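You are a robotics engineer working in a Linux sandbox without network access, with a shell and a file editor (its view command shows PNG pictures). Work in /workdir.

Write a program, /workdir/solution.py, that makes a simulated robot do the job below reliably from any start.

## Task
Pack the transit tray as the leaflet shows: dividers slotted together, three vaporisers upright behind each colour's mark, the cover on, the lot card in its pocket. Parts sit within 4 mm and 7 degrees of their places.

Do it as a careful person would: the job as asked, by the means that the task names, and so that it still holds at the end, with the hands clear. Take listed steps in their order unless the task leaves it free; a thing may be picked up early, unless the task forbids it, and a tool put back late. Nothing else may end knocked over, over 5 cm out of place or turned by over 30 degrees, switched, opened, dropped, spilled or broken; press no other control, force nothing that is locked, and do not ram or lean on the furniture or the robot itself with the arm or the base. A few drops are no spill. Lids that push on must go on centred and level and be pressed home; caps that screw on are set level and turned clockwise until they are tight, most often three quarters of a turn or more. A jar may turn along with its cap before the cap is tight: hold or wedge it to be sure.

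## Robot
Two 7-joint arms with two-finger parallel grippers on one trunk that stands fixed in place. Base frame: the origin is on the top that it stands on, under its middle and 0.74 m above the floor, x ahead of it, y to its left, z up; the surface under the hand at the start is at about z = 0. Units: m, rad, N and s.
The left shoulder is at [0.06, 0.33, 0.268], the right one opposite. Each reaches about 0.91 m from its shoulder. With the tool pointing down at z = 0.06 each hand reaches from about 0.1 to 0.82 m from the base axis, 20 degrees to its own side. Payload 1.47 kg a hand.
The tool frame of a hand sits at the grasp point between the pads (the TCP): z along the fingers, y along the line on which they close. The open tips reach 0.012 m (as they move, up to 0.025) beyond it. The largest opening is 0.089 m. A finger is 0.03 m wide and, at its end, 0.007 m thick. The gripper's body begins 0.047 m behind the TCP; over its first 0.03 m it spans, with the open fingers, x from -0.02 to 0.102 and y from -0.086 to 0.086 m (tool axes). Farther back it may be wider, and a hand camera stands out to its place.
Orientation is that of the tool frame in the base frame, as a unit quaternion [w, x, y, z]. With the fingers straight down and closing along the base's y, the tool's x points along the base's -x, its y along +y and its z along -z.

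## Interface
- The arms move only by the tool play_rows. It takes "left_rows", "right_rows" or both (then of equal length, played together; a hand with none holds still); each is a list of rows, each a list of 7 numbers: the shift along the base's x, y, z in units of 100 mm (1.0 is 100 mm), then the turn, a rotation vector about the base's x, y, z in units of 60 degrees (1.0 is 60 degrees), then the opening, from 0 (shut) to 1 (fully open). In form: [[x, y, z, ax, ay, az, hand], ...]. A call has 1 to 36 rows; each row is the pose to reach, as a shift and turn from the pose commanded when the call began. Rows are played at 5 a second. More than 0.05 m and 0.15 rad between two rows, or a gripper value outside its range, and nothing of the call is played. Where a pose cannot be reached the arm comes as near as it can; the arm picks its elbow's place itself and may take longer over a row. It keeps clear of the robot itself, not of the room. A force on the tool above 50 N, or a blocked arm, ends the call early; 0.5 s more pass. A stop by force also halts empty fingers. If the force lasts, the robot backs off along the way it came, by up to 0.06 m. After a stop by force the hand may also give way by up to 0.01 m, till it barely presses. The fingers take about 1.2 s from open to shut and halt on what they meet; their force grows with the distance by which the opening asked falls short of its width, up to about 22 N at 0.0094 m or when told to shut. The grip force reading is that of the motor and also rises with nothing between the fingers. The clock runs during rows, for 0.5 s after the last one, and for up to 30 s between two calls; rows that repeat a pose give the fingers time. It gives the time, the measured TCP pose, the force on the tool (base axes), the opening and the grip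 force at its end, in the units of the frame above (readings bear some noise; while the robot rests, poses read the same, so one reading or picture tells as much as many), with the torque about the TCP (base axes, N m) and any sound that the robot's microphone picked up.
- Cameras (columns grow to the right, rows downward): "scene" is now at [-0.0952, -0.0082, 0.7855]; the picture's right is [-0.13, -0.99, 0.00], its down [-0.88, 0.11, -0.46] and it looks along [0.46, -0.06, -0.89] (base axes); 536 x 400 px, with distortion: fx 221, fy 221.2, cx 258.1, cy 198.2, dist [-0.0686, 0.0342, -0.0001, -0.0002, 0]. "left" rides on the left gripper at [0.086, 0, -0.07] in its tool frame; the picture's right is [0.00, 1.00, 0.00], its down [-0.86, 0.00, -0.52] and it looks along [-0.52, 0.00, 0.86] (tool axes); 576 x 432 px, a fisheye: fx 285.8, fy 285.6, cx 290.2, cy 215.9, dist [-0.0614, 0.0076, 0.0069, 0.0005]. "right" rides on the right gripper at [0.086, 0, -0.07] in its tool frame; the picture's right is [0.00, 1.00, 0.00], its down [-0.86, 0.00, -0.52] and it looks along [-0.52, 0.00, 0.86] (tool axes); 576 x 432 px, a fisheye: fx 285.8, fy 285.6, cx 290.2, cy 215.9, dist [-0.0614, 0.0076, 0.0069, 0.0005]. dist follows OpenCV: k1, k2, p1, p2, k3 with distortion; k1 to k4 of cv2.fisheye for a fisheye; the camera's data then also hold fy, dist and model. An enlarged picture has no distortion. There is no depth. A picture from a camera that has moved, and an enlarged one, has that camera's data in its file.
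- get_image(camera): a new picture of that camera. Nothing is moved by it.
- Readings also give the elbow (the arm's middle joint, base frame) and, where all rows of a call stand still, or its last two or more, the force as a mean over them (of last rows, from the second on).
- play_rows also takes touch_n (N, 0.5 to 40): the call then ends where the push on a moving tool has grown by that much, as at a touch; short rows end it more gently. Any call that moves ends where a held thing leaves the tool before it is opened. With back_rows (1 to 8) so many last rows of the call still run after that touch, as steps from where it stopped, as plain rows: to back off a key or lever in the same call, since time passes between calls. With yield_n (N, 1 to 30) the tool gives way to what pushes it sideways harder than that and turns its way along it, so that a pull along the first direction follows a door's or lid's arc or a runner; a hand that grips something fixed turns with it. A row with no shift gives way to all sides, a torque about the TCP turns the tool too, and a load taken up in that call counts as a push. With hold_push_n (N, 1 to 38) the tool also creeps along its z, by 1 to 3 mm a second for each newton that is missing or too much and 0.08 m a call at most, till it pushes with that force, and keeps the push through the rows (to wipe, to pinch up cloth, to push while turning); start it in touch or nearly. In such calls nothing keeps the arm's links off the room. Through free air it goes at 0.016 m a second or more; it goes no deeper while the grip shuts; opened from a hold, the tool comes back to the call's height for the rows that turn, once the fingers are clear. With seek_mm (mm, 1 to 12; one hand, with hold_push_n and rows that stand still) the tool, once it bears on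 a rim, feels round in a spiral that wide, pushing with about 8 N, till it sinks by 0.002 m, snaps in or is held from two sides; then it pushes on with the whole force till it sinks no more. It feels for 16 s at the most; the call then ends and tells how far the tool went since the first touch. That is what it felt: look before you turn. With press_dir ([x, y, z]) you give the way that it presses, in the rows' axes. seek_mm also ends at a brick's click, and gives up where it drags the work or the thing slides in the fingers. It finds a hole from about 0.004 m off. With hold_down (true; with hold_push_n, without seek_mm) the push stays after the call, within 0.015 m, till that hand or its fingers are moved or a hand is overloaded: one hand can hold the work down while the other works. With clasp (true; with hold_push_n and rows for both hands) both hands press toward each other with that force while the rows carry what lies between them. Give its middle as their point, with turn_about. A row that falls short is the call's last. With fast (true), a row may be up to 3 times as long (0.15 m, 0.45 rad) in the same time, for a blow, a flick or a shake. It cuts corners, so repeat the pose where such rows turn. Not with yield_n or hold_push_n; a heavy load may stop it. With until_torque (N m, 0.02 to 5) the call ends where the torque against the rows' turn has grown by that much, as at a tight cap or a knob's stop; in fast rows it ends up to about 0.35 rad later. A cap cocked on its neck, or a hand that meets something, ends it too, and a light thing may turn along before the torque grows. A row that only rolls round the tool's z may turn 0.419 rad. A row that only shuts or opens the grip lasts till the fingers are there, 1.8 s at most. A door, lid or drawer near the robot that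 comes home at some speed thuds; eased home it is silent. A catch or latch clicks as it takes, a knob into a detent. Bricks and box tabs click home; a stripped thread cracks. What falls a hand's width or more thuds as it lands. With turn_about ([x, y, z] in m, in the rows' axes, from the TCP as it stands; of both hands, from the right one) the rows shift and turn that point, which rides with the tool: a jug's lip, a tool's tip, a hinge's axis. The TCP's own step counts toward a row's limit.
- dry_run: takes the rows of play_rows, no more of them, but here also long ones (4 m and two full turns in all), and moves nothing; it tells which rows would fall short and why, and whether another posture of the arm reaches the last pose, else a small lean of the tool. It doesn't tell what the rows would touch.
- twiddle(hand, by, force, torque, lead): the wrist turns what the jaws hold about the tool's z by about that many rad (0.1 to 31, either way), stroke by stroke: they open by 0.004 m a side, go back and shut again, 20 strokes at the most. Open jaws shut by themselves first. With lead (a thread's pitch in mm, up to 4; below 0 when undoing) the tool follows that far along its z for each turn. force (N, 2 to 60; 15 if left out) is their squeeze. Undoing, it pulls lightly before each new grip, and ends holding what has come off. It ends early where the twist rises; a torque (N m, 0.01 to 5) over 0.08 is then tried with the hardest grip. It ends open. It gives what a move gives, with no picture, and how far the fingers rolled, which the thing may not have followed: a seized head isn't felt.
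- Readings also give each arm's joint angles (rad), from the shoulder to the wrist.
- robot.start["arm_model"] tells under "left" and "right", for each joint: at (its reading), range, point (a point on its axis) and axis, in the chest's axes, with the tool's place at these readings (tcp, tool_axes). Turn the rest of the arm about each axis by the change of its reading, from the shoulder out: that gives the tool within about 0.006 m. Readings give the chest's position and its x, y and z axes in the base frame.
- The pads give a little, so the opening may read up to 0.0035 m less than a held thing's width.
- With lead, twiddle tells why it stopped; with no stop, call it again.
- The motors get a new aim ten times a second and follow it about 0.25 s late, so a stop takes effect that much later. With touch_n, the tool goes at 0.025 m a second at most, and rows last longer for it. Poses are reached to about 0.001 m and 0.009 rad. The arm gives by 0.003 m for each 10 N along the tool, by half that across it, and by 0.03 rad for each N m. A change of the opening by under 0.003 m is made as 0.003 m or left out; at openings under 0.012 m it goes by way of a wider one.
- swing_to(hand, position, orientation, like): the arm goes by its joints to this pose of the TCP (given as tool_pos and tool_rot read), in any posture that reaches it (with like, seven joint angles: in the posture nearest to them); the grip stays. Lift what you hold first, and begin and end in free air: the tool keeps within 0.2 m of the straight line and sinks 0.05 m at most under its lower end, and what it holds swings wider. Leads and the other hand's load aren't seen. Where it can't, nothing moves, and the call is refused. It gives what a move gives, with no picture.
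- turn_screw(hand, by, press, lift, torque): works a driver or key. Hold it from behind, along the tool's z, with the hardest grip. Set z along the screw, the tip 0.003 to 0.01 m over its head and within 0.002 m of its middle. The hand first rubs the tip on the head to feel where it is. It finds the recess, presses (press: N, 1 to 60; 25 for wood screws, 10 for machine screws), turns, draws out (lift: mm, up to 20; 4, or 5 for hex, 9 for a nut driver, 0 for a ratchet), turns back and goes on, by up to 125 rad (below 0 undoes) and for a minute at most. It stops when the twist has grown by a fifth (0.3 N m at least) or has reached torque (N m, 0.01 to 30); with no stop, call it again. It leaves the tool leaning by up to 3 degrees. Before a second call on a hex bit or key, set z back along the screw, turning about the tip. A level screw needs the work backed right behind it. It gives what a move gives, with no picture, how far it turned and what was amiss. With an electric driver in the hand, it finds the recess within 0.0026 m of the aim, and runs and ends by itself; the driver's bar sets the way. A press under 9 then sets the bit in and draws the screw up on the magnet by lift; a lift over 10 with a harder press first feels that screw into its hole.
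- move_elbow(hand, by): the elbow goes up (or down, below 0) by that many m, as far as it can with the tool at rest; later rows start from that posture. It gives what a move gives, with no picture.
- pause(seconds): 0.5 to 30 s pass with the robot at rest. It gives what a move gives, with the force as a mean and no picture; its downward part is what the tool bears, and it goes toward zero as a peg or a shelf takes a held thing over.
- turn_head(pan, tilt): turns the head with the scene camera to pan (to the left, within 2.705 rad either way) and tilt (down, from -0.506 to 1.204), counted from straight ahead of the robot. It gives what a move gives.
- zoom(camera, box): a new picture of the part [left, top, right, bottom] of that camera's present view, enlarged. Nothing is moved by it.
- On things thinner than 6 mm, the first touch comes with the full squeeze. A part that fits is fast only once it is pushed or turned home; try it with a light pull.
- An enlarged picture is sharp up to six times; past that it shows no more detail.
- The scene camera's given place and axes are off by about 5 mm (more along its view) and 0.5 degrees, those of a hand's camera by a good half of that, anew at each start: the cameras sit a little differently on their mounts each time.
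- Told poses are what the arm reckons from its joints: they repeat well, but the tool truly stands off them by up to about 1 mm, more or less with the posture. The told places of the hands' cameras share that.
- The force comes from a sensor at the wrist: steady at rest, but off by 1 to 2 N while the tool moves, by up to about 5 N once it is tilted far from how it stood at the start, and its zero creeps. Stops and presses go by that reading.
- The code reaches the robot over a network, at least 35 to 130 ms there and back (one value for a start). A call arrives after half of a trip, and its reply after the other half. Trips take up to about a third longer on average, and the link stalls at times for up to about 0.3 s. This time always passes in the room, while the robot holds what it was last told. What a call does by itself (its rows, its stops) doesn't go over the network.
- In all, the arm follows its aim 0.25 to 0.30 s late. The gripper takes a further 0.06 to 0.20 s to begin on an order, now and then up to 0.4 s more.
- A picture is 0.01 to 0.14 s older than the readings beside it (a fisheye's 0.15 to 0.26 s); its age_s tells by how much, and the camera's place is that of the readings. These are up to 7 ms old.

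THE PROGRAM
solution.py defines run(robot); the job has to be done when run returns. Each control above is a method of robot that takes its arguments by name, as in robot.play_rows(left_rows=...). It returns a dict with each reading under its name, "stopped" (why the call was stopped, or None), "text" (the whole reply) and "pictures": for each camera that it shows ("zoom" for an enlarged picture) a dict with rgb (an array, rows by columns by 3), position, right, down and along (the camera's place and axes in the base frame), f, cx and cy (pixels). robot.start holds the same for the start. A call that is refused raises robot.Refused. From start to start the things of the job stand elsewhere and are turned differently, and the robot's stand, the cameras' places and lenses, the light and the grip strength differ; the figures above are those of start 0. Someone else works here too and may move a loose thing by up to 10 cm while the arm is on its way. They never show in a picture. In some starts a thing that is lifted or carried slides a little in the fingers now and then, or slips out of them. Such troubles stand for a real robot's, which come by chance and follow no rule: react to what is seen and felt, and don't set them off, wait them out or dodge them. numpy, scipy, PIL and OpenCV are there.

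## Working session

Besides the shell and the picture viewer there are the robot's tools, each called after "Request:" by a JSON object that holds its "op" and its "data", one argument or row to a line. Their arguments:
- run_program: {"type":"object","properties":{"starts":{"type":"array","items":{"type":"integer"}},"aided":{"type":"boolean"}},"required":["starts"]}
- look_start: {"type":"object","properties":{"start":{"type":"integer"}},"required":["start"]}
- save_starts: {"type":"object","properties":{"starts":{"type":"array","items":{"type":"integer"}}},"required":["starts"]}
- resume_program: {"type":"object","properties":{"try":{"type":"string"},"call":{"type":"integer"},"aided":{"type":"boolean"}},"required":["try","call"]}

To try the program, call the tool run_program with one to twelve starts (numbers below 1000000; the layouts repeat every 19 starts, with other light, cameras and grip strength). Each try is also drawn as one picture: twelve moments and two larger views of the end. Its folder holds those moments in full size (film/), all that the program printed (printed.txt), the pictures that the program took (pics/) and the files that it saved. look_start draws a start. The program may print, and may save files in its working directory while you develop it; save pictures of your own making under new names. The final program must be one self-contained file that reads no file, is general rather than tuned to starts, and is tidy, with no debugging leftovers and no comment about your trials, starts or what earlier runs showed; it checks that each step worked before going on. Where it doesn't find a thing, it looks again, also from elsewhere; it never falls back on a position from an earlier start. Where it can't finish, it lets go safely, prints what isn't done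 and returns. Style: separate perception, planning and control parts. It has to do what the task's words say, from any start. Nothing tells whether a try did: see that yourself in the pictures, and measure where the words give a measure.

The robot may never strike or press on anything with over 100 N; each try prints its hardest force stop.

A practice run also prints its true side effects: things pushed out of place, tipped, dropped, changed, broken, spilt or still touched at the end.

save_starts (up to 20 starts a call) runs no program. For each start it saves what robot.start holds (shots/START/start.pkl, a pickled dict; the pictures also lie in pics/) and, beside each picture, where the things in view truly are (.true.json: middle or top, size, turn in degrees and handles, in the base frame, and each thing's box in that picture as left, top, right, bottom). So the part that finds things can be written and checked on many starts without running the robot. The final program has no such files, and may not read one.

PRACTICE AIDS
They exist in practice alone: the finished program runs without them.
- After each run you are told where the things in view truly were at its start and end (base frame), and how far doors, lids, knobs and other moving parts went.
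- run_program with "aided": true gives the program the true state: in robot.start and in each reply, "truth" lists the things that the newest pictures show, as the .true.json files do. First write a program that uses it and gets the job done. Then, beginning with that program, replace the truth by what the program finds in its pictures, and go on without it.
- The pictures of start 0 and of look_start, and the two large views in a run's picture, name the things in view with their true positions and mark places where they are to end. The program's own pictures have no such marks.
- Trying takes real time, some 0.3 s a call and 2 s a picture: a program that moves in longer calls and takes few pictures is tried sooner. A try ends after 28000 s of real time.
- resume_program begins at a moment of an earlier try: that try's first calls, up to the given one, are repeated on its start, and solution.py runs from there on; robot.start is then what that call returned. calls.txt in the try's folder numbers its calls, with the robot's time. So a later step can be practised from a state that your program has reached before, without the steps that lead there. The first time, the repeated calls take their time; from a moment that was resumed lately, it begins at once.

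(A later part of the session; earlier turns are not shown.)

```bash
cd /workdir && cat src/c_see.py
```

```text
# =============================================================================
# Perception: pictures
# =============================================================================

FAR = 5000.0


class Lens:
    """The projection of a picture: a fisheye, or a pinhole for enlarged ones."""

    def __init__(self, picture):
        self.size = np.array(picture["rgb"].shape[1::-1])
        self.focal = np.array([picture["f"], picture.get("fy", picture["f"])])
        self.centre = np.array([picture["cx"], picture["cy"]])
        self.bend = picture["dist"] if picture.get("model") == "fisheye" else None

    def radius(self, angle):
        return angle * np.polyval([*self.bend[::-1], 1.0], angle * angle)

    def project(self, points):
        """The pixels of points given in the camera's frame."""
        if self.bend is None:
            scale = 1.0 / np.maximum(points[..., 2], 1e-3)
        else:
            off_axis = np.maximum(np.hypot(points[..., 0], points[..., 1]), 1e-9)
            scale = self.radius(np.minimum(np.arctan2(off_axis, points[..., 2]), 1.4)) / off_axis
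        return self.centre + self.focal * points[..., :2] * scale[..., None]

    def rays(self, pixels):
        plane = (pixels - self.centre) / self.focal
        if self.bend is None:
            return np.c_[plane, np.ones(len(plane))]
        radius = np.maximum(np.linalg.norm(plane, axis=1), 1e-9)
        angles = np.linspace(0.0, 1.4, 200)
        angle = np.interp(radius, self.radius(angles), angles)
        return np.c_[plane * (np.sin(angle) / radius)[:, None], np.cos(angle)]

    def covers(self, pixels, margin):
        inside = ((pixels > margin) & (pixels < self.size - 1 - margin)).all(-1)
        if self.bend is not None:
            inside &= np.linalg.norm(pixels - self.centre, axis=-1) < self.size[0] / 2 - 6 - margin
        return inside


def sample(image, pixels):
    """An image's values at an array of pixels with two leading axes."""
    return cv2.remap(image, pixels.astype(np.float32), None, cv2.INTER_LINEAR,
                     borderMode=cv2.BORDER_REPLICATE)


def bench_colour(rgb):
    """The colour of the green bench top in a wide picture, as a white reference."""
    pixels = rgb[:280:3, 60:-60:3].reshape(-1, 3).astype(float) + 1
    red, green, blue = np.log(pixels).T
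    bench = (abs(green - red - 0.42) < 0.24) & (abs(green - blue - 0.11) < 0.13) & (pixels[:, 1] > 45)
    return np.median(pixels[bench], axis=0) if bench.sum() > 500 else np.array([85.0, 125.0, 112.0])


class View:
    """A picture of a hand camera, with the pose of the tool that carries it."""

    def __init__(self, picture, tool, opening, mount, bench):
        self.rgb, self.lens = picture["rgb"], Lens(picture)
        self.tool, self.camera = tool, tool @ mount
        self.eye = self.camera[:3, 3]
        self.hand = [b.at(tool) for b in hand_blocks(opening)]
        self.bench = bench
        self.smooth = cv2.GaussianBlur(16 * np.sqrt(self.rgb.astype(np.float32)), (0, 0), 0.8)
        self.colours, self.edges = {}, {}

    def project(self, points):
        return self.lens.project(moved(inverse(self.camera), points))

    def colour(self, name):
        """For each pixel, how well it matches a named colour (0 to 1)."""
        if not self.colours:
            soft = cv2.GaussianBlur(self.rgb.astype(np.float32), (0, 0), 0.7)
            self.colours = {key: np.uint8(255 * share) for key, share in colour_classes(soft, self.bench).items()}
        return self.colours[name] / np.float32(255)

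    def shows(self, point):
        point = np.reshape(point, (1, 3))
        return self.lens.covers(self.project(point), 12)[0] and not hidden(point, self.eye, self.hand)[0]

    def depth(self, boxes):
        """For each pixel, the distance to the first of some blocks or FAR; 0 outside the lens."""
        width, height = self.lens.size
        pixels = np.stack(np.meshgrid(np.arange(1.5, width, 4), np.arange(1.5, height, 4)), -1)
        rays = self.lens.rays(pixels.reshape(-1, 2))
        ahead = moved(self.camera, rays / np.linalg.norm(rays, axis=1, keepdims=True))
        depth = np.where(self.lens.covers(pixels.reshape(-1, 2), 1), FAR, 0.0)
        for box in boxes:
            depth = np.minimum(depth, box.entry(self.eye, ahead))
        return cv2.resize(np.float32(depth.reshape(pixels.shape[:2])), (width, height),
                          interpolation=cv2.INTER_NEAREST)

    def clear(self):
        """For each pixel, 1 where it shows the room and 0 where it shows the hand."""
        return cv2.erode(np.float32(self.depth(self.hand) == FAR), np.ones((9, 9)))


def colour_classes(rgb, bench):
    tone = np.log((rgb + 8) / (bench + 8)).astype(np.float32)
    light, red, blue = tone[..., 1], tone[..., 0] - tone[..., 1], tone[..., 2] - tone[..., 1]
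    grey = ramp(np.hypot(red - 0.34, blue - 0.12), 0.24, 0.12)
    return {"bench": ramp(np.hypot(red, blue), 0.2, 0.12) * ramp(abs(light + 0.1), 0.8, 0.6),
            "pink": ramp(red, 0.48, 0.7) * ramp(blue, 0.14, 0.27),
            "orange": ramp(red, 0.62, 0.8) * ramp(blue, -0.15, -0.35),
            "teal": ramp(red, -0.15, -0.45) * ramp(blue, 0.45, 0.3) * ramp(blue, -0.15, -0.02),
            "white": grey * ramp(light, -0.35, -0.02),
            "dark": grey * ramp(light, -0.35, -0.6),
            "blue": ramp(blue, 0.33, 0.52) * ramp(red, 0.4, 0.25),
            "misty": ramp(np.hypot(red - 0.17, blue - 0.16), 0.15, 0.08),
            "brown": ramp(abs(red - 0.57), 0.3, 0.18) * ramp(blue, 0.05, -0.06),
            "yellow": ramp(abs(red - 0.38), 0.3, 0.18) * ramp(blue, -0.15, -0.35)}


# =============================================================================
# Perception: finding things roughly, by colour
# =============================================================================

CELL = 2.5
NEARBY = 560.0      # how far from the tray its parts are sought


class Plan:
    """Maps from above of where several views agree on a colour at a height."""

    def __init__(self, views, centre=(320.0, -50.0), reach=(330.0, 680.0)):
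        self.views = [(view, view.clear()) for view in views]
        self.x, self.y = (np.arange(c - r, c + r, CELL) for c, r in zip(centre, reach))
        self.lookups = {}

    def grid(self, z):
        return np.stack(np.meshgrid(self.x, self.y, [z], indexing="ij"), -1)[:, :, 0]

    def lookup(self, z):
        if z not in self.lookups:
            self.lookups = dict(list(self.lookups.items())[-3:])
            grid = self.grid(z)
            self.lookups[z] = []
            for view, clear in self.views:
                pixels = view.project(grid).astype(np.float32)
                steep = (view.eye[2] - z) / np.linalg.norm(view.eye - grid, axis=-1)
                weight = (sample(clear, pixels) * steep ** 6).astype(np.float32)
                self.lookups[z].append((view, pixels, weight))
        return self.lookups[z]

    def layer(self, colour, heights):
        total = 0.0
        for z in heights:
            looks = self.lookup(z)
            seen = sum(sample(view.colour(colour), pixels) * weight for view, pixels, weight in looks)
            total = total + seen / (sum(weight for _, _, weight in looks) + 0.01)
        return total / len(heights)

    def match(self, stencils, yaws, count=1, apart=30.0):
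        """The best places for stencils, as (score, pose).

        Each stencil is a layer, a weight and a test that tells which points of
        the thing's own frame it covers; the last item is its reach.
        """
        best = np.full((len(self.x), len(self.y)), -9.0, np.float32)
        best_yaw = np.zeros_like(best)
        for yaw in yaws:
            score = 0.0
            for layer, weight, covers, reach in stencils:
                steps = np.arange(-int(reach / CELL), int(reach / CELL) + 1) * CELL
                dx, dy = np.meshgrid(steps, steps, indexing="ij")
                kernel = covers(dx * np.cos(yaw) + dy * np.sin(yaw),
                                dy * np.cos(yaw) - dx * np.sin(yaw)).astype(np.float32)
                score = score + cv2.filter2D(layer, -1, kernel * (weight / kernel.sum()),
                                             borderType=cv2.BORDER_CONSTANT)
            best_yaw[score > best] = yaw
            best = np.maximum(best, score)
        found = []
        for _ in range(count):
            i, j = np.unravel_index(best.argmax(), best.shape)
            found.append((float(best[i, j]), on_table(self.x[i], self.y[j], best_yaw[i, j])))
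            best[np.hypot(*np.meshgrid(self.x - self.x[i], self.y - self.y[j], indexing="ij")) < apart] = -9
        return found


def slab(a, b, x0=0.0, y0=0.0):
    """A stencil's test for a rectangle with half sides a and b."""
    return lambda x, y: ramp(abs(x - x0), a + 1.5, a - 1.5) * ramp(abs(y - y0), b + 1.5, b - 1.5)


def border(a, b, width):
    """A stencil's test for a strip round such a rectangle."""
    return lambda x, y: slab(a + width, b + width)(x, y) - slab(a, b)(x, y)


def spot_tray(plan):
    dark = plan.layer("dark", (8.0, 20.0))
    outline = lambda x, y: border(83, 41, 12)(x, y) + slab(6, 35, 103)(x, y)
    around = lambda x, y: border(100, 58, 10)(x, y) * (1 - slab(10, 40, 105)(x, y))
    return plan.match([(dark, 1.0, outline, 120), (dark, -0.8, around, 132)],
                      np.radians(np.arange(0, 360, 4)))[0]


def spot_racks(plan, first, tray):
    """Likely poses of the rack, in the frame of its first slot, when it holds the parts from first on."""
    slots = list(enumerate(RACK_ORDER))[first:]
    middle = RACK_PITCH * (first + 5) / 2
    spots = plan.grid(30.0).reshape(-1, 3)
    outside = (TRAY_BLOCK.at(tray).gap(spots) > 8) & (np.linalg.norm(spots - tray[:3, 3], axis=1) < NEARBY)
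    outside = outside.reshape(len(plan.x), -1).astype(np.float32)
    brown = plan.layer("brown", (36.0, 46.0)) * outside
    yellow = plan.layer("yellow", (36.0, 46.0, 54.0)) * outside
    card = slab(30, 2.5, 0, 5 * RACK_PITCH - middle)
    stencils = [(yellow, 0.4 if first < 5 else 1.0, card, 75)]
    if first < 5:
        strips = [slab(kind.half[0], 2.5, 0, k * RACK_PITCH - middle) for k, kind in slots[:-1]]
        ends = [slab(6, 4, side * (kind.half[0] + 10), k * RACK_PITCH - middle)
                for k, kind in slots[:-1] for side in (-1, 1)]
        stencils += [(brown, 1.0, lambda x, y: sum(s(x, y) for s in strips), 110),
                     (brown, -0.6, lambda x, y: sum(s(x, y) for s in ends), 125)]
    else:
        stencils += [(yellow, -1.0, border(33, 8, 8), 48),
                     (plan.layer("dark", (8.0,)), 0.3, slab(22, 55, 0, -62), 122)]
    return [pose @ shift(y=-middle) for _, pose in plan.match(stencils, np.radians(np.arange(0, 360, 4)), 3)]


def spot_cover(plan, z=0.0):
    blue, misty = plan.layer("blue", (z + 100.0, z + 116.0)), plan.layer("misty", (z + 95.0,))
    return plan.match([(blue, 1.0, slab(27, 7), 32), (blue, -1.0, border(33, 13, 10), 50),
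                       (misty, 0.3, border(80, 38, 12), 108), (misty, -0.2, border(100, 58, 10), 132)],
                      np.radians(np.arange(0, 180, 4)))[0]


def spot_vaporisers(plan, colour, count):
    body = plan.layer(colour, (62.0, 84.0, 93.0))
    top = plan.layer(colour, (104.0,))
    return plan.match([(body, 0.7, slab(17, 10), 24), (top, 0.3, slab(11, 5), 16),
                       (body, -0.7, border(22, 15, 7), 40)],
                      np.radians(np.arange(0, 180, 10)), count)


# =============================================================================
# Perception: placing things exactly, by their edges
# =============================================================================

Fit = namedtuple("Fit", "pose quality")


def edge_maps(view, blur):
    """How clearly each pixel lies on an edge, for eight directions of its normal."""
    blur = round(max(blur, 0.6), 1)
    if blur not in view.edges:
        dx, dy = (cv2.Sobel(view.smooth, -1, *order, scale=0.25) for order in ((1, 0), (0, 1)))
        xx, xy, yy = (dx * dx).sum(2), (dx * dy).sum(2), (dy * dy).sum(2)
        maps = []
        for angle in np.arange(8) * np.pi / 8:
            c, s = np.cos(angle), np.sin(angle)
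            across = c * c * xx + 2 * c * s * xy + s * s * yy
            strength = np.sqrt(np.maximum(across - 2 * (xx + yy - across), 0))
            maps.append(np.uint8(255 * cv2.GaussianBlur(np.tanh(strength / 14), (0, 0), blur)))
        view.edges = {blur: np.array(maps)}
    return view.edges[blur]


def visible_edges(view, shape, to_camera, clutter):
    """A shape's edge points that a view shows, with their pixels, normals and scale."""
    points, tangents = shape.seen_from(inverse(to_camera)[:3, 3])
    seen = moved(to_camera, points)
    pixels = view.lens.project(seen)
    keep = view.lens.covers(pixels, 4) & (seen[:, 2] > 20)
    keep &= ~hidden(moved(view.camera, seen), view.eye, clutter)
    points, tangents, pixels, seen = points[keep], tangents[keep], pixels[keep], seen[keep]
    along = view.lens.project(moved(to_camera, points + 0.1 * tangents)) - pixels
    along /= np.linalg.norm(along, axis=1, keepdims=True) + 1e-12
    scale = view.lens.focal[0] / np.linalg.norm(seen, axis=1)
    return points, pixels, np.c_[-along[:, 1], along[:, 0]], scale


def edge_scores(view, shape, poses, offsets, clutter, step):
    """How well a shape's edges match a view for each pose and each offset (base axes)."""
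    back = inverse(view.camera)
    scores, maps = np.zeros((len(poses), len(offsets))), None
    for k, pose in enumerate(poses):
        points, _, normals, scale = visible_edges(view, shape, back @ pose, view.hand + clutter)
        if len(points) < 10:
            continue
        if maps is None:
            maps = edge_maps(view, 0.45 * step * np.median(scale))
        some = slice(None, None, 1 + len(points) // 260)
        bins = np.rint(np.arctan2(normals[some, 1], normals[some, 0]) * 8 / np.pi).astype(int) % 8
        pixels = view.lens.project(moved(back @ pose, points[some]) + (offsets @ back[:3, :3].T)[:, None])
        u, v = np.moveaxis(np.rint(np.clip(pixels, 0, view.lens.size - 1)).astype(int), -1, 0)
        scores[k] = (maps[bins, v, u] * view.lens.covers(pixels, 1)).mean(1) / 255
    return scores


def scan(view, shape, poses, offsets, clutter, step):
    """The best of some poses, each tried at all offsets."""
    scores = edge_scores(view, shape, poses, np.array(offsets, float), clutter, step)
    best, offset = np.unravel_index(scores.argmax(), scores.shape)
    return shift(*offsets[offset]) @ poses[best]


def vouch(views, kind, poses):
    """The best of some rough poses of a part, and how well the three nearest views bear it out."""
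    middle = moved(poses[0], (0, 0, 0.9 * kind.height))
    near = sorted((view for view in views if view.shows(middle)),
                  key=lambda view: np.linalg.norm(view.eye - middle))[:3]
    if len(near) < 2:
        return Fit(poses[0], 0.0)
    offsets = np.array(list(itertools.product(around(8.8, 1.25), around(8.8, 1.25), [0.0])))
    scores = np.array([edge_scores(view, kind.shape, poses, offsets, [], 0.0) for view in near])
    best = scores.max(2).sum(0).argmax()
    return Fit(shift(*offsets[scores[:, best].argmax(1)].mean(0)) @ poses[best], scores[:, best].max(1).mean())


def nearest_edges(view, pixels, normals, reach):
    """Each pixel's offset along its normal to the clearest edge within reach, or NaN."""
    steps = np.arange(-np.ceil(reach) - 1, np.ceil(reach) + 1.1, 0.5)
    line = pixels[:, None] + steps[None, :, None] * normals[:, None]
    along = np.c_[-normals[:, 1], normals[:, 0]][:, None]
    profile = sum(sample(view.smooth, line + k * along) for k in (-2, -1, 0, 1, 2)) / 5
    slope, steps = np.linalg.norm(profile[:, 3:] - profile[:, :-3], axis=2), steps[1:-2] + 0.25
    inner = slope[:, 1:-1]
    peak = (inner >= slope[:, :-2]) & (inner > slope[:, 2:]) & (inner > 1.6)
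    merit = peak * np.sqrt(inner) * np.exp(-(steps[1:-1] / reach) ** 2)
    rows, at = np.arange(len(pixels)), merit.argmax(1) + 1
    before, top, after = (slope[rows, at + k] for k in (-1, 0, 1))
    offset = steps[at] + 0.25 * (before - after) / np.minimum(before - 2 * top + after, -1e-6)
    return np.where(merit.max(1) > 0, offset, np.nan), top


def settle(views, shape, to_camera, spread, clutter, start=0.0, first=()):
    """Adjusts parameters till a shape's edges lie on those of the pictures.

    to_camera(parameters, view) is the shape's pose in a view's camera frame
    and spread the size that each parameter is expected to have; first lists
    wider reaches to begin with. Returns the parameters and, for each view,
    the share of edge points that agree.
    """
    spread = np.array(spread, float)
    values = start / spread
    for reach in (*first, 2.0, 1.4, 1.0, 0.7, 0.6):
        matches = []
        for view in views:
            points, pixels, normals, scale = visible_edges(
                view, shape, to_camera(values * spread, view), view.hand + clutter)
            if len(points) < 10:
                return values * spread, [0.0] * len(views)
            offset, slope = nearest_edges(view, pixels, normals, max(1.8, reach * np.median(scale)))
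            hit = np.isfinite(offset)
            matches.append((view, points[hit], (pixels + offset[:, None] * normals)[hit], normals[hit],
                            scale[hit], np.tanh(slope[hit] / 8), len(points)))

        def misses(trial):
            return [((view.lens.project(moved(to_camera(trial * spread, view), points)) - target)
                     * normals).sum(1) / scale for view, points, target, normals, scale, _, _ in matches]

        miss = np.concatenate(misses(values))
        slopes = np.column_stack([(np.concatenate(misses(values + 0.01 * unit)) - miss) / 0.01
                                  for unit in np.eye(len(values))])
        clarity = np.concatenate([match[5] for match in matches])
        change = np.zeros(len(values))
        for _ in range(6):
            weight = clarity / (1 + ((miss + slopes @ change) / (0.35 * reach)) ** 2) / 0.8 ** 2
            change = -np.linalg.solve(slopes.T * weight @ slopes + np.eye(len(values)),
                                      slopes.T * weight @ miss + values)
        values += change
    return values * spread, [((abs(miss) < np.maximum(0.35, 0.7 / match[4])) * match[5]).sum() / match[6]
                             for miss, match in zip(misses(values), matches)]


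def fit_standing(view, shape, guess, clutter=(), reach=10.0, swing=0.1, swing_step=0.025, lift=0.0):
    """The pose of a thing that stands level, within reach, swing and lift of a guess."""
    clutter, step = list(clutter), max(1.0, reach / 14)
    scanned = scan(view, shape, [guess @ turn(z=yaw) for yaw in around(swing, swing_step)],
                   list(itertools.product(around(reach, step), around(reach, step), around(lift, 3.0))),
                   clutter, step)

    def refine(start):
        values, (quality,) = settle([view], shape, lambda p, v: inverse(v.camera) @ start @ on_table(*p),
                                    (5.0, 5.0, 0.1, lift + 1e-3), clutter)
        return Fit(start @ on_table(*values), quality)

    as_guessed, elsewhere = refine(guess), refine(scanned)
    return elsewhere if elsewhere.quality > as_guessed.quality + 0.02 else as_guessed


def fit_mount(views, poses, shape, clutter, known=None):
    """A camera's mount and the pose of a thing on the bench, from views at several turns of the hand.

    poses tells where the thing seems to stand in each view by itself, and
    known where the other camera has found it.
    """
    doubt = (9.0, 9.0, 0.1) if known is None else (1.0, 1.0, 0.005)
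    spread = np.array([*doubt, 3, 3, 6, 0.005, 0.005, 0.005])
    points = shape.points[::20]
    first = shift(z=-poses[0][2, 3]) @ poses[0] if known is None else known

    def to_camera(p, view):
        return inverse(view.tool @ CAMERA_MOUNT @ nudge(p[3:])) @ first @ on_table(*p[:3])

    def misses(p):
        return np.concatenate([p / spread] + [
            (view.lens.project(moved(to_camera(p, view), points)) - view.project(moved(pose, points))).ravel() / 6
            for view, pose in zip(views, poses)])

    start = least_squares(misses, np.zeros(9), x_scale=spread).x
    values, quality = settle(views, shape, to_camera, spread, clutter, start)
    return CAMERA_MOUNT @ nudge(values[3:]), Fit(first @ on_table(*values[:3]), min(quality))


def fit_held(view, kind, hold):
    """The pose, in the tool frame, of a part between the fingers.

    A slide along the fingers shows on a vaporiser, but not on a plate seen edge on.
    """
    pads, fits = shift(z=FINGERTIP - 6.0), []
    for slide in (0.0, 3.0, 6.0) if kind is VAPORISER else (0.0,):
        def pose(p):
            return pads @ shift(z=slide) @ nudge(p) @ inverse(pads) @ hold

        values, (quality,) = settle([view], kind.shape, lambda p, v: inverse(v.camera) @ v.tool @ pose(p),
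                                    (0.7, 1.0, 1.0 if slide else 0.2, 0.003, 0.002, 0.006), [])
        fits.append(Fit(pose(values), quality - 0.09 * bool(slide)))
    return max(fits, key=lambda fit: fit.quality)


def find_vaporisers(views, plan, colour, tray, count):
    """Up to so many upright vaporisers of a colour that stand outside the tray, the surest first."""
    fits = []
    for rank, (score, pose) in enumerate(spot_vaporisers(plan, colour, 90)):
        if score < 0.05 or (rank >= 8 and sum(fit.quality > 0.66 for fit in fits) >= count):
            break
        if distance(pose, tray) < NEARBY and TRAY_BLOCK.at(tray).gap(pose[None, :3, 3])[0] > 5:
            fits.append(vouch(views, VAPORISER, [on_table(*pose[:2, 3], yaw) for yaw in around(1.5, 0.21)]))
    return sorted((fit for fit in fits if fit.quality > 0.6), key=lambda fit: -fit.quality)[:count]


def find_plates(views, plan, first, tray, known):
    """The rack's pose, and which of its slots from first on hold their part."""
    def qualities(rack):
        return np.array([vouch(views, kind, [slot(rack, k) @ turn(z=yaw) for yaw in (0.0, -0.04, 0.04)]).quality
                         for k, kind in list(enumerate(RACK_ORDER))[first:]])

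    choices = [(rack, qualities(rack), 0.0) for rack in spot_racks(plan, first, tray)]
    if known is not None:
        choices = [choice for choice in choices if choice[1].mean() > 0.55] + [(known, qualities(known), 0.08)]
    rack, quality, _ = max(choices, key=lambda choice: choice[1].mean() + choice[2])
    return rack, first + np.flatnonzero(quality > 0.42)


def colour_shares(view, points):
    """How much of each vaporiser colour a view shows at some points."""
    pixels = view.project(points)[None]
    return np.array([sample(view.colour(name), pixels).mean() for name in COLOURS])


def read_marks(view, tray):
    """The colours of the four marks from -x to +x, and the clearness of the worst."""
    shares = [colour_shares(view, block((x - 11, x + 11), (-54.3, -54.3), (8.5, 15.5)).at(tray).lattice(5))
              for x in PITCH_X * (np.arange(4) - 1.5)]
    order = max(itertools.permutations(range(4)),
                key=lambda order: sum(shares[k][c] for k, c in enumerate(order)))
    return [COLOURS[c] for c in order], sorted(shares[k][c] for k, c in enumerate(order))[1]
```

```bash
cd /workdir && cat src/c_stray.py src/d_plan.py
```

```text
# =============================================================================
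# Perception: parts that have fallen and lie anyhow
# =============================================================================

def paint(kind, colour):
    """The name of a part's colour."""
    return colour if kind is VAPORISER else {CARD.name: "yellow", COVER.name: "blue"}.get(kind.name, "brown")


def painted_points(kind):
    """Points that fill the coloured bulk of a part, counted from its middle."""
    x, y = kind.half
    if kind is VAPORISER:
        across = [(-x + 2, 0), (x - 2, 0), (-8, -y + 2), (8, -y + 2), (-8, y - 2), (8, y - 2)]
        points = [(*spot, z) for spot in across for z in (2, 9, 20, 32, 44, 56, 66, 82, 88)]
        points += [(u, 0, z) for u in (-8, 8) for z in (99, 103, 107)]
    elif kind is COVER:
        points = block(24, 6, (101, 117)).lattice(4)
    else:
        points = [(u, 0, z) for u in np.linspace(1.5 - x, x - 1.5, 14) for z in (1.5, kind.height - 1.5)]
        points += [(u, 0, z) for u in (1.5 - x, -0.7 * x, 0.15 * x, 0.7 * x, x - 1.5)
                   for z in np.linspace(7, kind.height - 7, 6)]
    return np.array(points, float) - (0, 0, kind.height / 2)


class Hull:
    """For each cell of a region, how well the views that reach it agree on a colour (-1 to 1).

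    Known blocks hide what lies behind them, and those that are alike in
    colour account for the pixels that they cover.
    """

    def __init__(self, views, colour, known, alike, region, cell):
        self.low, self.cell, self.eyes = region.low, cell, np.array([view.eye for view in views])
        xs, ys, zs = (np.arange(a, b, cell) for a, b in zip(region.low, region.high))
        votes, weights = np.zeros((2, len(zs), len(xs), len(ys)), np.float32)
        for view in views:
            depth, evidence = view.depth(view.hand + known), 2 * view.colour(colour) - 1
            evidence[(view.depth(alike) < FAR) & (evidence > 0)] = 0.0
            for k, z in enumerate(zs):
                grid = np.stack(np.meshgrid(xs, ys, [z], indexing="ij"), -1)[:, :, 0]
                pixels, span = view.project(grid), np.linalg.norm(grid - view.eye, axis=-1)
                weight = (span < sample(depth, pixels) + 1) * view.lens.covers(pixels, 2) * (
                    (view.eye[2] - z) / span) ** 3
                votes[k] += weight * sample(evidence, pixels)
                weights[k] += weight
        self.values = np.moveaxis(votes / (weights + 0.25), 0, -1)

    def blobs(self, count):
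        """The middles of patches of the colour that are about as large as a part."""
        filled = ramp(self.values, 0.25, 0.55)
        near, wide = (cv2.GaussianBlur(filled.max(2), (0, 0), size / self.cell, borderType=cv2.BORDER_REPLICATE)
                      for size in (14.0, 45.0))
        mass, cells = near - 1.3 * wide, np.moveaxis(np.indices(near.shape), 0, -1)
        for _ in range(count):
            if mass.max() < 0.06:
                break
            peak = np.unravel_index(mass.argmax(), mass.shape)
            apart = np.linalg.norm(cells - peak, axis=-1) * self.cell
            yield self.low + self.cell * np.r_[peak, filled[apart < 25].sum(0).argmax()]
            mass[apart < 60] = 0.0

    def lay(self, kind, near):
        """Distinct poses near a point at which a part fills the colour best, as (score, pose)."""
        points, dice = painted_points(kind), np.random.default_rng(0)
        sights = (self.eyes - near) / np.linalg.norm(self.eyes - near, axis=1, keepdims=True)
        faces = 1.0 / (np.ptp(points, axis=0) + 3.0)

        def scores(turns, middles):
            spots = turns @ points.T + middles[..., None]
            cells = np.moveaxis((spots - self.low[:, None]) / self.cell, -2, 0)
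            inside = map_coordinates(self.values, cells, order=1, cval=-1.0)
            shown = np.average(abs(sights @ turns) @ faces, -1, sights[:, 2] ** 3) / faces.max()
            return (inside - ramp(spots[..., 2, :], 0.0, -4.0)).mean(-1) * np.sqrt(shown)

        walkers = np.arange(24)
        turns, middles = np.tile(np.eye(3), (24, 1, 1)), np.tile(near - points.mean(0) * (kind is COVER), (24, 1))
        for stride in np.r_[3.0, 1.0, np.geomspace(0.6, 0.015, 22)]:
            steps = dice.normal(size=(24, 120, 6)) * stride * np.linspace(0, 1, 120)[:, None]
            tried = (Rotation.from_rotvec(steps[..., 3:].reshape(-1, 3)).as_matrix().reshape(24, -1, 3, 3)
                     @ turns[:, None], middles[:, None] + steps[..., :3] * min(40.0, 20.0 / stride))
            merit = scores(*tried)
            turns, middles = (value[walkers, merit.argmax(1)] for value in tried)
        found = []
        for k in np.argsort(-merit.max(1)):
            pose = shift(*middles[k])
            pose[:3, :3] = turns[k]
            if all(distance(pose, other) > 8 or abs((pose.T @ other).diagonal()[:3]).min() < 0.96
                   for other in (other @ shift(z=kind.height / 2) for _, other in found)):
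                found.append((merit[k].max(), pose @ shift(z=-kind.height / 2)))
        return found


def fit_lying(views, kind, guess, clutter):
    """The pose of a part in any attitude, near a guess or the same turned over."""
    middle, fits = shift(z=kind.height / 2), []
    for over in (np.eye(4), turn(x=np.pi)):
        def pose(p):
            return guess @ middle @ over @ nudge(p) @ inverse(middle)

        values, qualities = settle(views, kind.shape, lambda p, v: inverse(v.camera) @ pose(p),
                                   (4.0, 4.0, 4.0, 0.12, 0.12, 0.12), clutter, first=(5.0, 4.0, 3.0))
        fits.append(Fit(pose(values), np.mean(qualities)))
    return max(fits, key=lambda fit: fit.quality)


# =============================================================================
# Planning: what is where, and what is to go where
# =============================================================================

CARD_LEAN = np.radians(14.0)    # keeps the hand off the cover while the card goes in


@dataclass(eq=False)
class Part:
    """A part that still stands outside the tray."""
    kind: Kind
    pose: np.ndarray
    colour: str = ""
    slot: int = None            # in the rack

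    def blocks(self, margin=0.0):
        return [b.at(self.pose) for b in bulk(self.kind, margin)]


@dataclass(eq=False)
class Place:
    """A part's place in the frame of the tray.

    The part is let go at the pose release. On its way there it meets a guide
    at each of the heights above that pose that guides lists.
    """
    kind: Kind
    seat: np.ndarray
    release: np.ndarray
    guides: tuple
    colour: str = ""
    filled: bool = False

    def __str__(self):
        return f"{self.colour} {self.kind.name}".strip()


def packing_list(marks):
    """All places, in the order of the leaflet."""
    crest = FLOOR + LONG.height
    places = []
    for side in (1, -1):
        seat = shift(0, side * PITCH_Y / 2, FLOOR)
        places.append(Place(LONG, seat, seat, (RIM - FLOOR,)))
    for k in (0, -1, 1):
        seat = on_table(k * PITCH_X, 0, np.pi / 2, FLOOR)
        short_by = SHORT.height - SHORT.grip_z + 2.0    # the fingers don't fit between the long ones
        places.append(Place(SHORT, seat, seat @ shift(z=short_by),
                            (crest - FLOOR - short_by, RIM - FLOOR - short_by, 23.0 - short_by)))
    for k, colour in enumerate(marks):
        for row in (0, 1, -1):
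            seat = shift((k - 1.5) * PITCH_X, row * PITCH_Y, FLOOR)
            places.append(Place(VAPORISER, seat, seat, (crest - FLOOR, RIM - FLOOR), colour))
    seat = shift(z=LEDGE)
    places.append(Place(COVER, seat, seat, (RIM - LEDGE,)))
    upright = turn(z=np.pi / 2)
    places.append(Place(CARD, shift(POCKET_X, 0, FLOOR) @ upright,
                        shift(POCKET_X - 0.7, 0, 16.0) @ turn(y=CARD_LEAN) @ upright, (POCKET_TOP - 16.0,)))
    return places


class Scene:
    """The tray, its places and the parts that are still outside it."""

    def __init__(self):
        self.tray = self.rack = None
        self.places = []
        self.loose = []

    def candidates(self, place):
        """The loose parts that may go to a place next; the rack is emptied from its front."""
        parts = [part for part in self.loose if part.kind is place.kind and part.colour == place.colour]
        return parts if place.kind is VAPORISER else parts[:1]

    def packed(self, *kinds):
        return [place for place in self.places if place.filled and (place.kind in kinds or not kinds)]

    def outline(self):
        return tray_shape([(place.kind, place.seat) for place in self.packed(LONG, SHORT)])

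    def blocks(self, but=None, margin=0.0):
        """Blocks for all parts but one, whether loose or packed."""
        parts = [part for part in self.loose if part is not but]
        parts += [Part(place.kind, self.tray @ place.seat) for place in self.packed(LONG, SHORT, VAPORISER)
                  if place is not but]
        return [b for part in parts for b in part.blocks(margin)]


# =============================================================================
# Planning: the arms' reach, grasps and paths
# =============================================================================

CARRY_Z = 135.0         # of a carried part's underside
CLEAR_Z = 140.0 + FINGERTIP     # of the TCP when the fingers pass over everything
TRAVEL_Z = 300.0        # of the TCP when the arm swings
PILLARS = ((60.0, 330.0, 50.0), (60.0, -330.0, 50.0), (0.0, 0.0, 45.0))     # x, y, radius

Route = namedtuple("Route", "cost model part hold width lookout grasp release")


class ArmModel:
    """The kinematics of one arm with its forearm at a given roll.

    Rolled over, the wrist stands beyond the hand, which spares the elbow close to the arm's base.
    """

    def __init__(self, start, side, forearm=0.0):
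        model = start["arm_model"][side]
        chest = shift(*1000 * np.array(start["chest position"]))
        chest[:3, :3] = np.transpose(start["chest axes"])
        tool = shift(*1000 * np.array(model["tcp"]))
        tool[:3, :3] = Rotation.from_matrix(np.transpose(model["tool_axes"])).as_matrix()
        self.side, self.forearm, self.tool = side, forearm, chest @ tool
        self.rest, self.limits = np.array(model["at"]), np.array(model["range"])
        self.points = moved(chest, 1000 * np.array(model["point"]))
        self.axes = np.array(model["axis"]) @ chest[:3, :3].T
        self.base = self.points[0, :2]

    def forward(self, angles):
        """The tool's pose and the Jacobian."""
        chain, axes, points = np.eye(4), [], []
        for axis, point, angle in zip(self.axes, self.points, angles - self.rest):
            axes.append(chain[:3, :3] @ axis)
            points.append(moved(chain, point))
            chain = chain @ shift(*point) @ turn(*axis * angle) @ shift(*-point)
        pose = chain @ self.tool
        return pose, np.vstack([np.cross(axes, pose[:3, 3] - points).T, np.transpose(axes)])

    def polar(self, pose):
        """The distance and the bearing of a pose from the arm's base."""
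        x, y = pose[:2, 3] - self.base
        return np.hypot(x, y), np.arctan2(y, x)

    def roll(self, pose):
        """The hand's heading against the outward direction; the wrist ends near half a turn."""
        return wrap(heading(pose) - self.polar(pose)[1] + self.forearm * self.axes[0, 2])

    def posture(self, pose):
        """Joint angles for a pose, or None."""
        weights = np.array([1, 1, 1, 300, 300, 300]) / 1000
        angles = np.array([0.8, -0.5, -0.6, 2.4, self.forearm, -1.1, 0.0] if self.forearm else
                          [0.0, -0.3, 0.0, 2.2, 0.0, 1.3, 0.0])
        angles[0] += self.polar(pose)[1] * self.axes[0, 2]
        free = [0, 1, 2, 3, 5, 6] if self.forearm else [0, 1, 3, 4, 5, 6]
        angles[6] = rotation_between(self.forward(angles)[0], pose)[2] * self.forward(angles)[1][5, 6]
        for _ in range(40):
            reached, jacobian = self.forward(angles)
            error = weights * np.r_[pose[:3, 3] - reached[:3, 3], rotation_between(reached, pose)]
            if np.linalg.norm(error) < 1e-4:
                angles[6] = wrap(angles[6])
                return angles
            slopes = weights[:, None] * jacobian[:, free]
            change = slopes.T @ np.linalg.solve(slopes @ slopes.T + 1e-4 * np.eye(6), error)
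            angles[free] += change * min(1.0, 0.4 / abs(change).max())
        return None

    def strain(self, pose):
        """A cost that grows as a pose nears the ends of the arm's reach."""
        angles = self.posture(pose)
        if angles is None:
            return np.inf
        room = np.minimum(angles - self.limits[:, 0], self.limits[:, 1] - angles)
        folded = self.limits[3, 1] - angles[3]
        if min(room[[1, 4, 5, 6]]) < 0.06 or folded < -0.03:
            return np.inf
        span = pose[:2, 3] - self.base
        post = np.linalg.norm(self.base + span * np.clip(-self.base @ span / (span @ span), 0, 1))
        other_arm = np.linalg.norm(moved(pose, [(0, 0, 0), (60, 0, -70)])[:, :2] - self.base * (1, -1), axis=1)
        return (4 * ramp(post, 140.0, 95.0) + 6 * ramp(other_arm.min(), 235.0, 195.0)
                + 2 * ramp(room[5], 0.3, 0.06) + 3 * ramp(folded, 0.2, -0.03) + 3 * ramp(angles[3], 1.3, 0.6)
                + ramp(room[6], 0.7, 0.0) * (1 + 3 * ramp(folded, 0.15, -0.1) + 4 * bool(self.forearm)))

    def overhead(self, pose, z):
        """A pose that the arm can take at a height over another, or as nearly over it as it can."""
        beyond = max(0.0, 1.0 - 380.0 / self.polar(pose)[0]) * bool(self.forearm)
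        return shift(*beyond * (self.base - pose[:2, 3]), max(0.0, z - pose[2, 3])) @ pose

    def path(self, start, end):
        """Poses from one to another that keep off the arm's base and the wrist's end stop."""
        (near, first), (far, last) = self.polar(start), self.polar(end)
        rolled = self.roll(end) - self.roll(start)
        if abs(wrap(heading(end) - heading(start))) < 0.3 and distance(start, end) < 60:
            rolled = wrap(rolled)
        yaw = last - first + rolled
        lean = rotation_between(turn(z=yaw) @ start, end)
        count = int(max(distance(start, end) / 27, (abs(yaw) + np.linalg.norm(lean)) / 0.09)) + 2
        poses = []
        for t in (1 - np.cos(np.pi * np.arange(1, count + 1) / count)) / 2:
            pose = turn(*lean * t) @ turn(z=yaw * t) @ start
            pose[:3, 3] = (1 - t) * start[:3, 3] + t * end[:3, 3]
            outward = pose[:2, 3] - self.base
            pose[:2, 3] = self.base + outward * max(1.0, min(near, far, 260.0) / np.linalg.norm(outward))
            poses.append(pose)
        return poses


def hand_at(pose, opening):
    return [b.at(pose) for b in hand_blocks(opening) + WRIST_BLOCKS]


def clearance(pose, opening, obstacles):
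    """The least distance of the hand at a pose from some blocks and from the robot's pillars."""
    hand = hand_at(pose, opening)
    points = np.vstack([b.lattice(3) for b in hand])
    gaps = [(np.hypot(points[:, 0] - x, points[:, 1] - y) - radius).min() for x, y, radius in PILLARS]
    return min(gaps + [separation(hand, [b for b in obstacles if b.gap(pose[None, :3, 3])[0] < 240])])


def grasps(kind):
    """Ways to hold a part, as (cost, width, pose of the tool in the part's frame)."""
    ways = [(0.0, kind.width, 0.0, 0.0)]
    if kind is VAPORISER:
        ways += [(2.5, 22.6, np.pi / 2, 0.0)]
        ways += [(cost + 4 * abs(pitch), width, yaw, pitch) for cost, width, yaw, _ in ways
                 for pitch in (-0.45, -0.25, 0.25, 0.45)]
    for cost, width, yaw, pitch in ways:
        for side in (0.0, np.pi):
            yield cost, width, (shift(z=kind.grip_z + 9 * abs(pitch)) @ turn(z=yaw + side) @ turn(y=pitch)
                                @ shift(z=FINGERTIP) @ POINT_DOWN)


def approach_opening(width):
    return width + (24.0 if width > 6 else 9.0)


def lookout(part, grasp):
    """The pose above a grasp from which the hand camera examines a part."""
    if part.kind is VAPORISER:
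        return shift(z=60.0) @ grasp
    if part.kind is COVER:
        return shift(z=100.0) @ grasp
    return shift(*-30.0 * part.pose[:3, 1]) @ shift(z=140.0 - part.kind.grip_z) @ grasp


def lifted(part_pose, hold):
    """The tool's pose when a part has been raised along its own axis to the carrying height."""
    return part_pose @ shift(z=CARRY_Z - part_pose[2, 3]) @ inverse(hold)


def releases(scene, place):
    """The poses in which a part may be let go: all but the card fit either way round."""
    pose = scene.tray @ place.release
    return [pose] if place.kind is CARD else [pose, pose @ turn(z=np.pi)]


def routes(fees, scene, part, place):
    """The ways to take a part to its place; fees tells what using each arm's model costs."""
    obstacles = scene.blocks(but=part)
    found = []
    for price, width, grip in grasps(part.kind):
        if found and price > min(route.cost for route in found) + 3.0:
            continue
        hold, grasp = inverse(grip), part.pose @ grip
        gap = clearance(grasp, approach_opening(width), obstacles)
        if gap < 0.5:
            continue
        price += 2 * ramp(gap, 12.0, 0.0) * (part.kind is VAPORISER)
        price += ramp(moved(grasp, CAMERA_MOUNT[:3, 3])[0], 480.0, 620.0)      # leaflets stand behind
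        for (model, fee), release in itertools.product(fees.items(), releases(scene, place)):
            cost = price + fee
            cost += 3 * ramp(clearance(release @ grip, width, []), 15.0, -5.0)
            cost += 0.1 * abs(model.roll(release @ grip) - model.roll(grasp))
            cost += max(model.strain(grasp), model.strain(lifted(part.pose, hold)))
            cost += max(model.strain(release @ grip), model.strain(lifted(release, hold)))
            if np.isfinite(cost):
                found.append(Route(cost, model, part, hold, width, lookout(part, grasp), grasp,
                                   inverse(scene.tray) @ release))
    return found


def slanted(kind, level, slide, tilt, depth):
    """A divider's pose against its place, when it is tilted about a level of its leading end."""
    return shift(slide + kind.half[0], 0, level) @ turn(y=tilt) @ shift(-kind.half[0], 0, -depth)


def descent(start, end, care):
    """Heights from start down to end, closely spaced round those where a touch is likely."""
    heights, z = [], start
    while z > end + 1e-6:
        slow = any(-3.0 < z - level <= 3.5 + 1e-6 for level in care)
        ahead = [level + 3.5 for level in care if level + 3.5 < z - 1e-6]
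        z = max(end, z - 1.2) if slow else max([end, z - 30.0] + ahead)
        heights += [z] * (2 if not slow and z in ahead else 1)
    return heights


def tray_viewpoints(model, scene):
    """Poses round the tray from which to calibrate a hand camera, by quarter turns."""
    obstacles = scene.blocks()
    for quarter in range(4):
        choices = []
        for swing, out in itertools.product((0.0, -0.5, 0.5), (35.0, 0.0, -35.0)):
            yaw = (quarter - 1) * np.pi / 2 + swing
            pose = (scene.tray @ turn(z=yaw) @ shift(out, 0, (200.0, 250.0)[quarter % 2]) @ POINT_DOWN)
            cost = model.strain(pose) + 5 * ramp(clearance(pose, FULL_OPENING, obstacles), 25.0, 0.0)
            if cost < 5:
                choices.append((cost + abs(swing) + abs(out - 35) / 70, pose))
        yield [pose for _, pose in sorted(choices, key=lambda choice: choice[0])]
```

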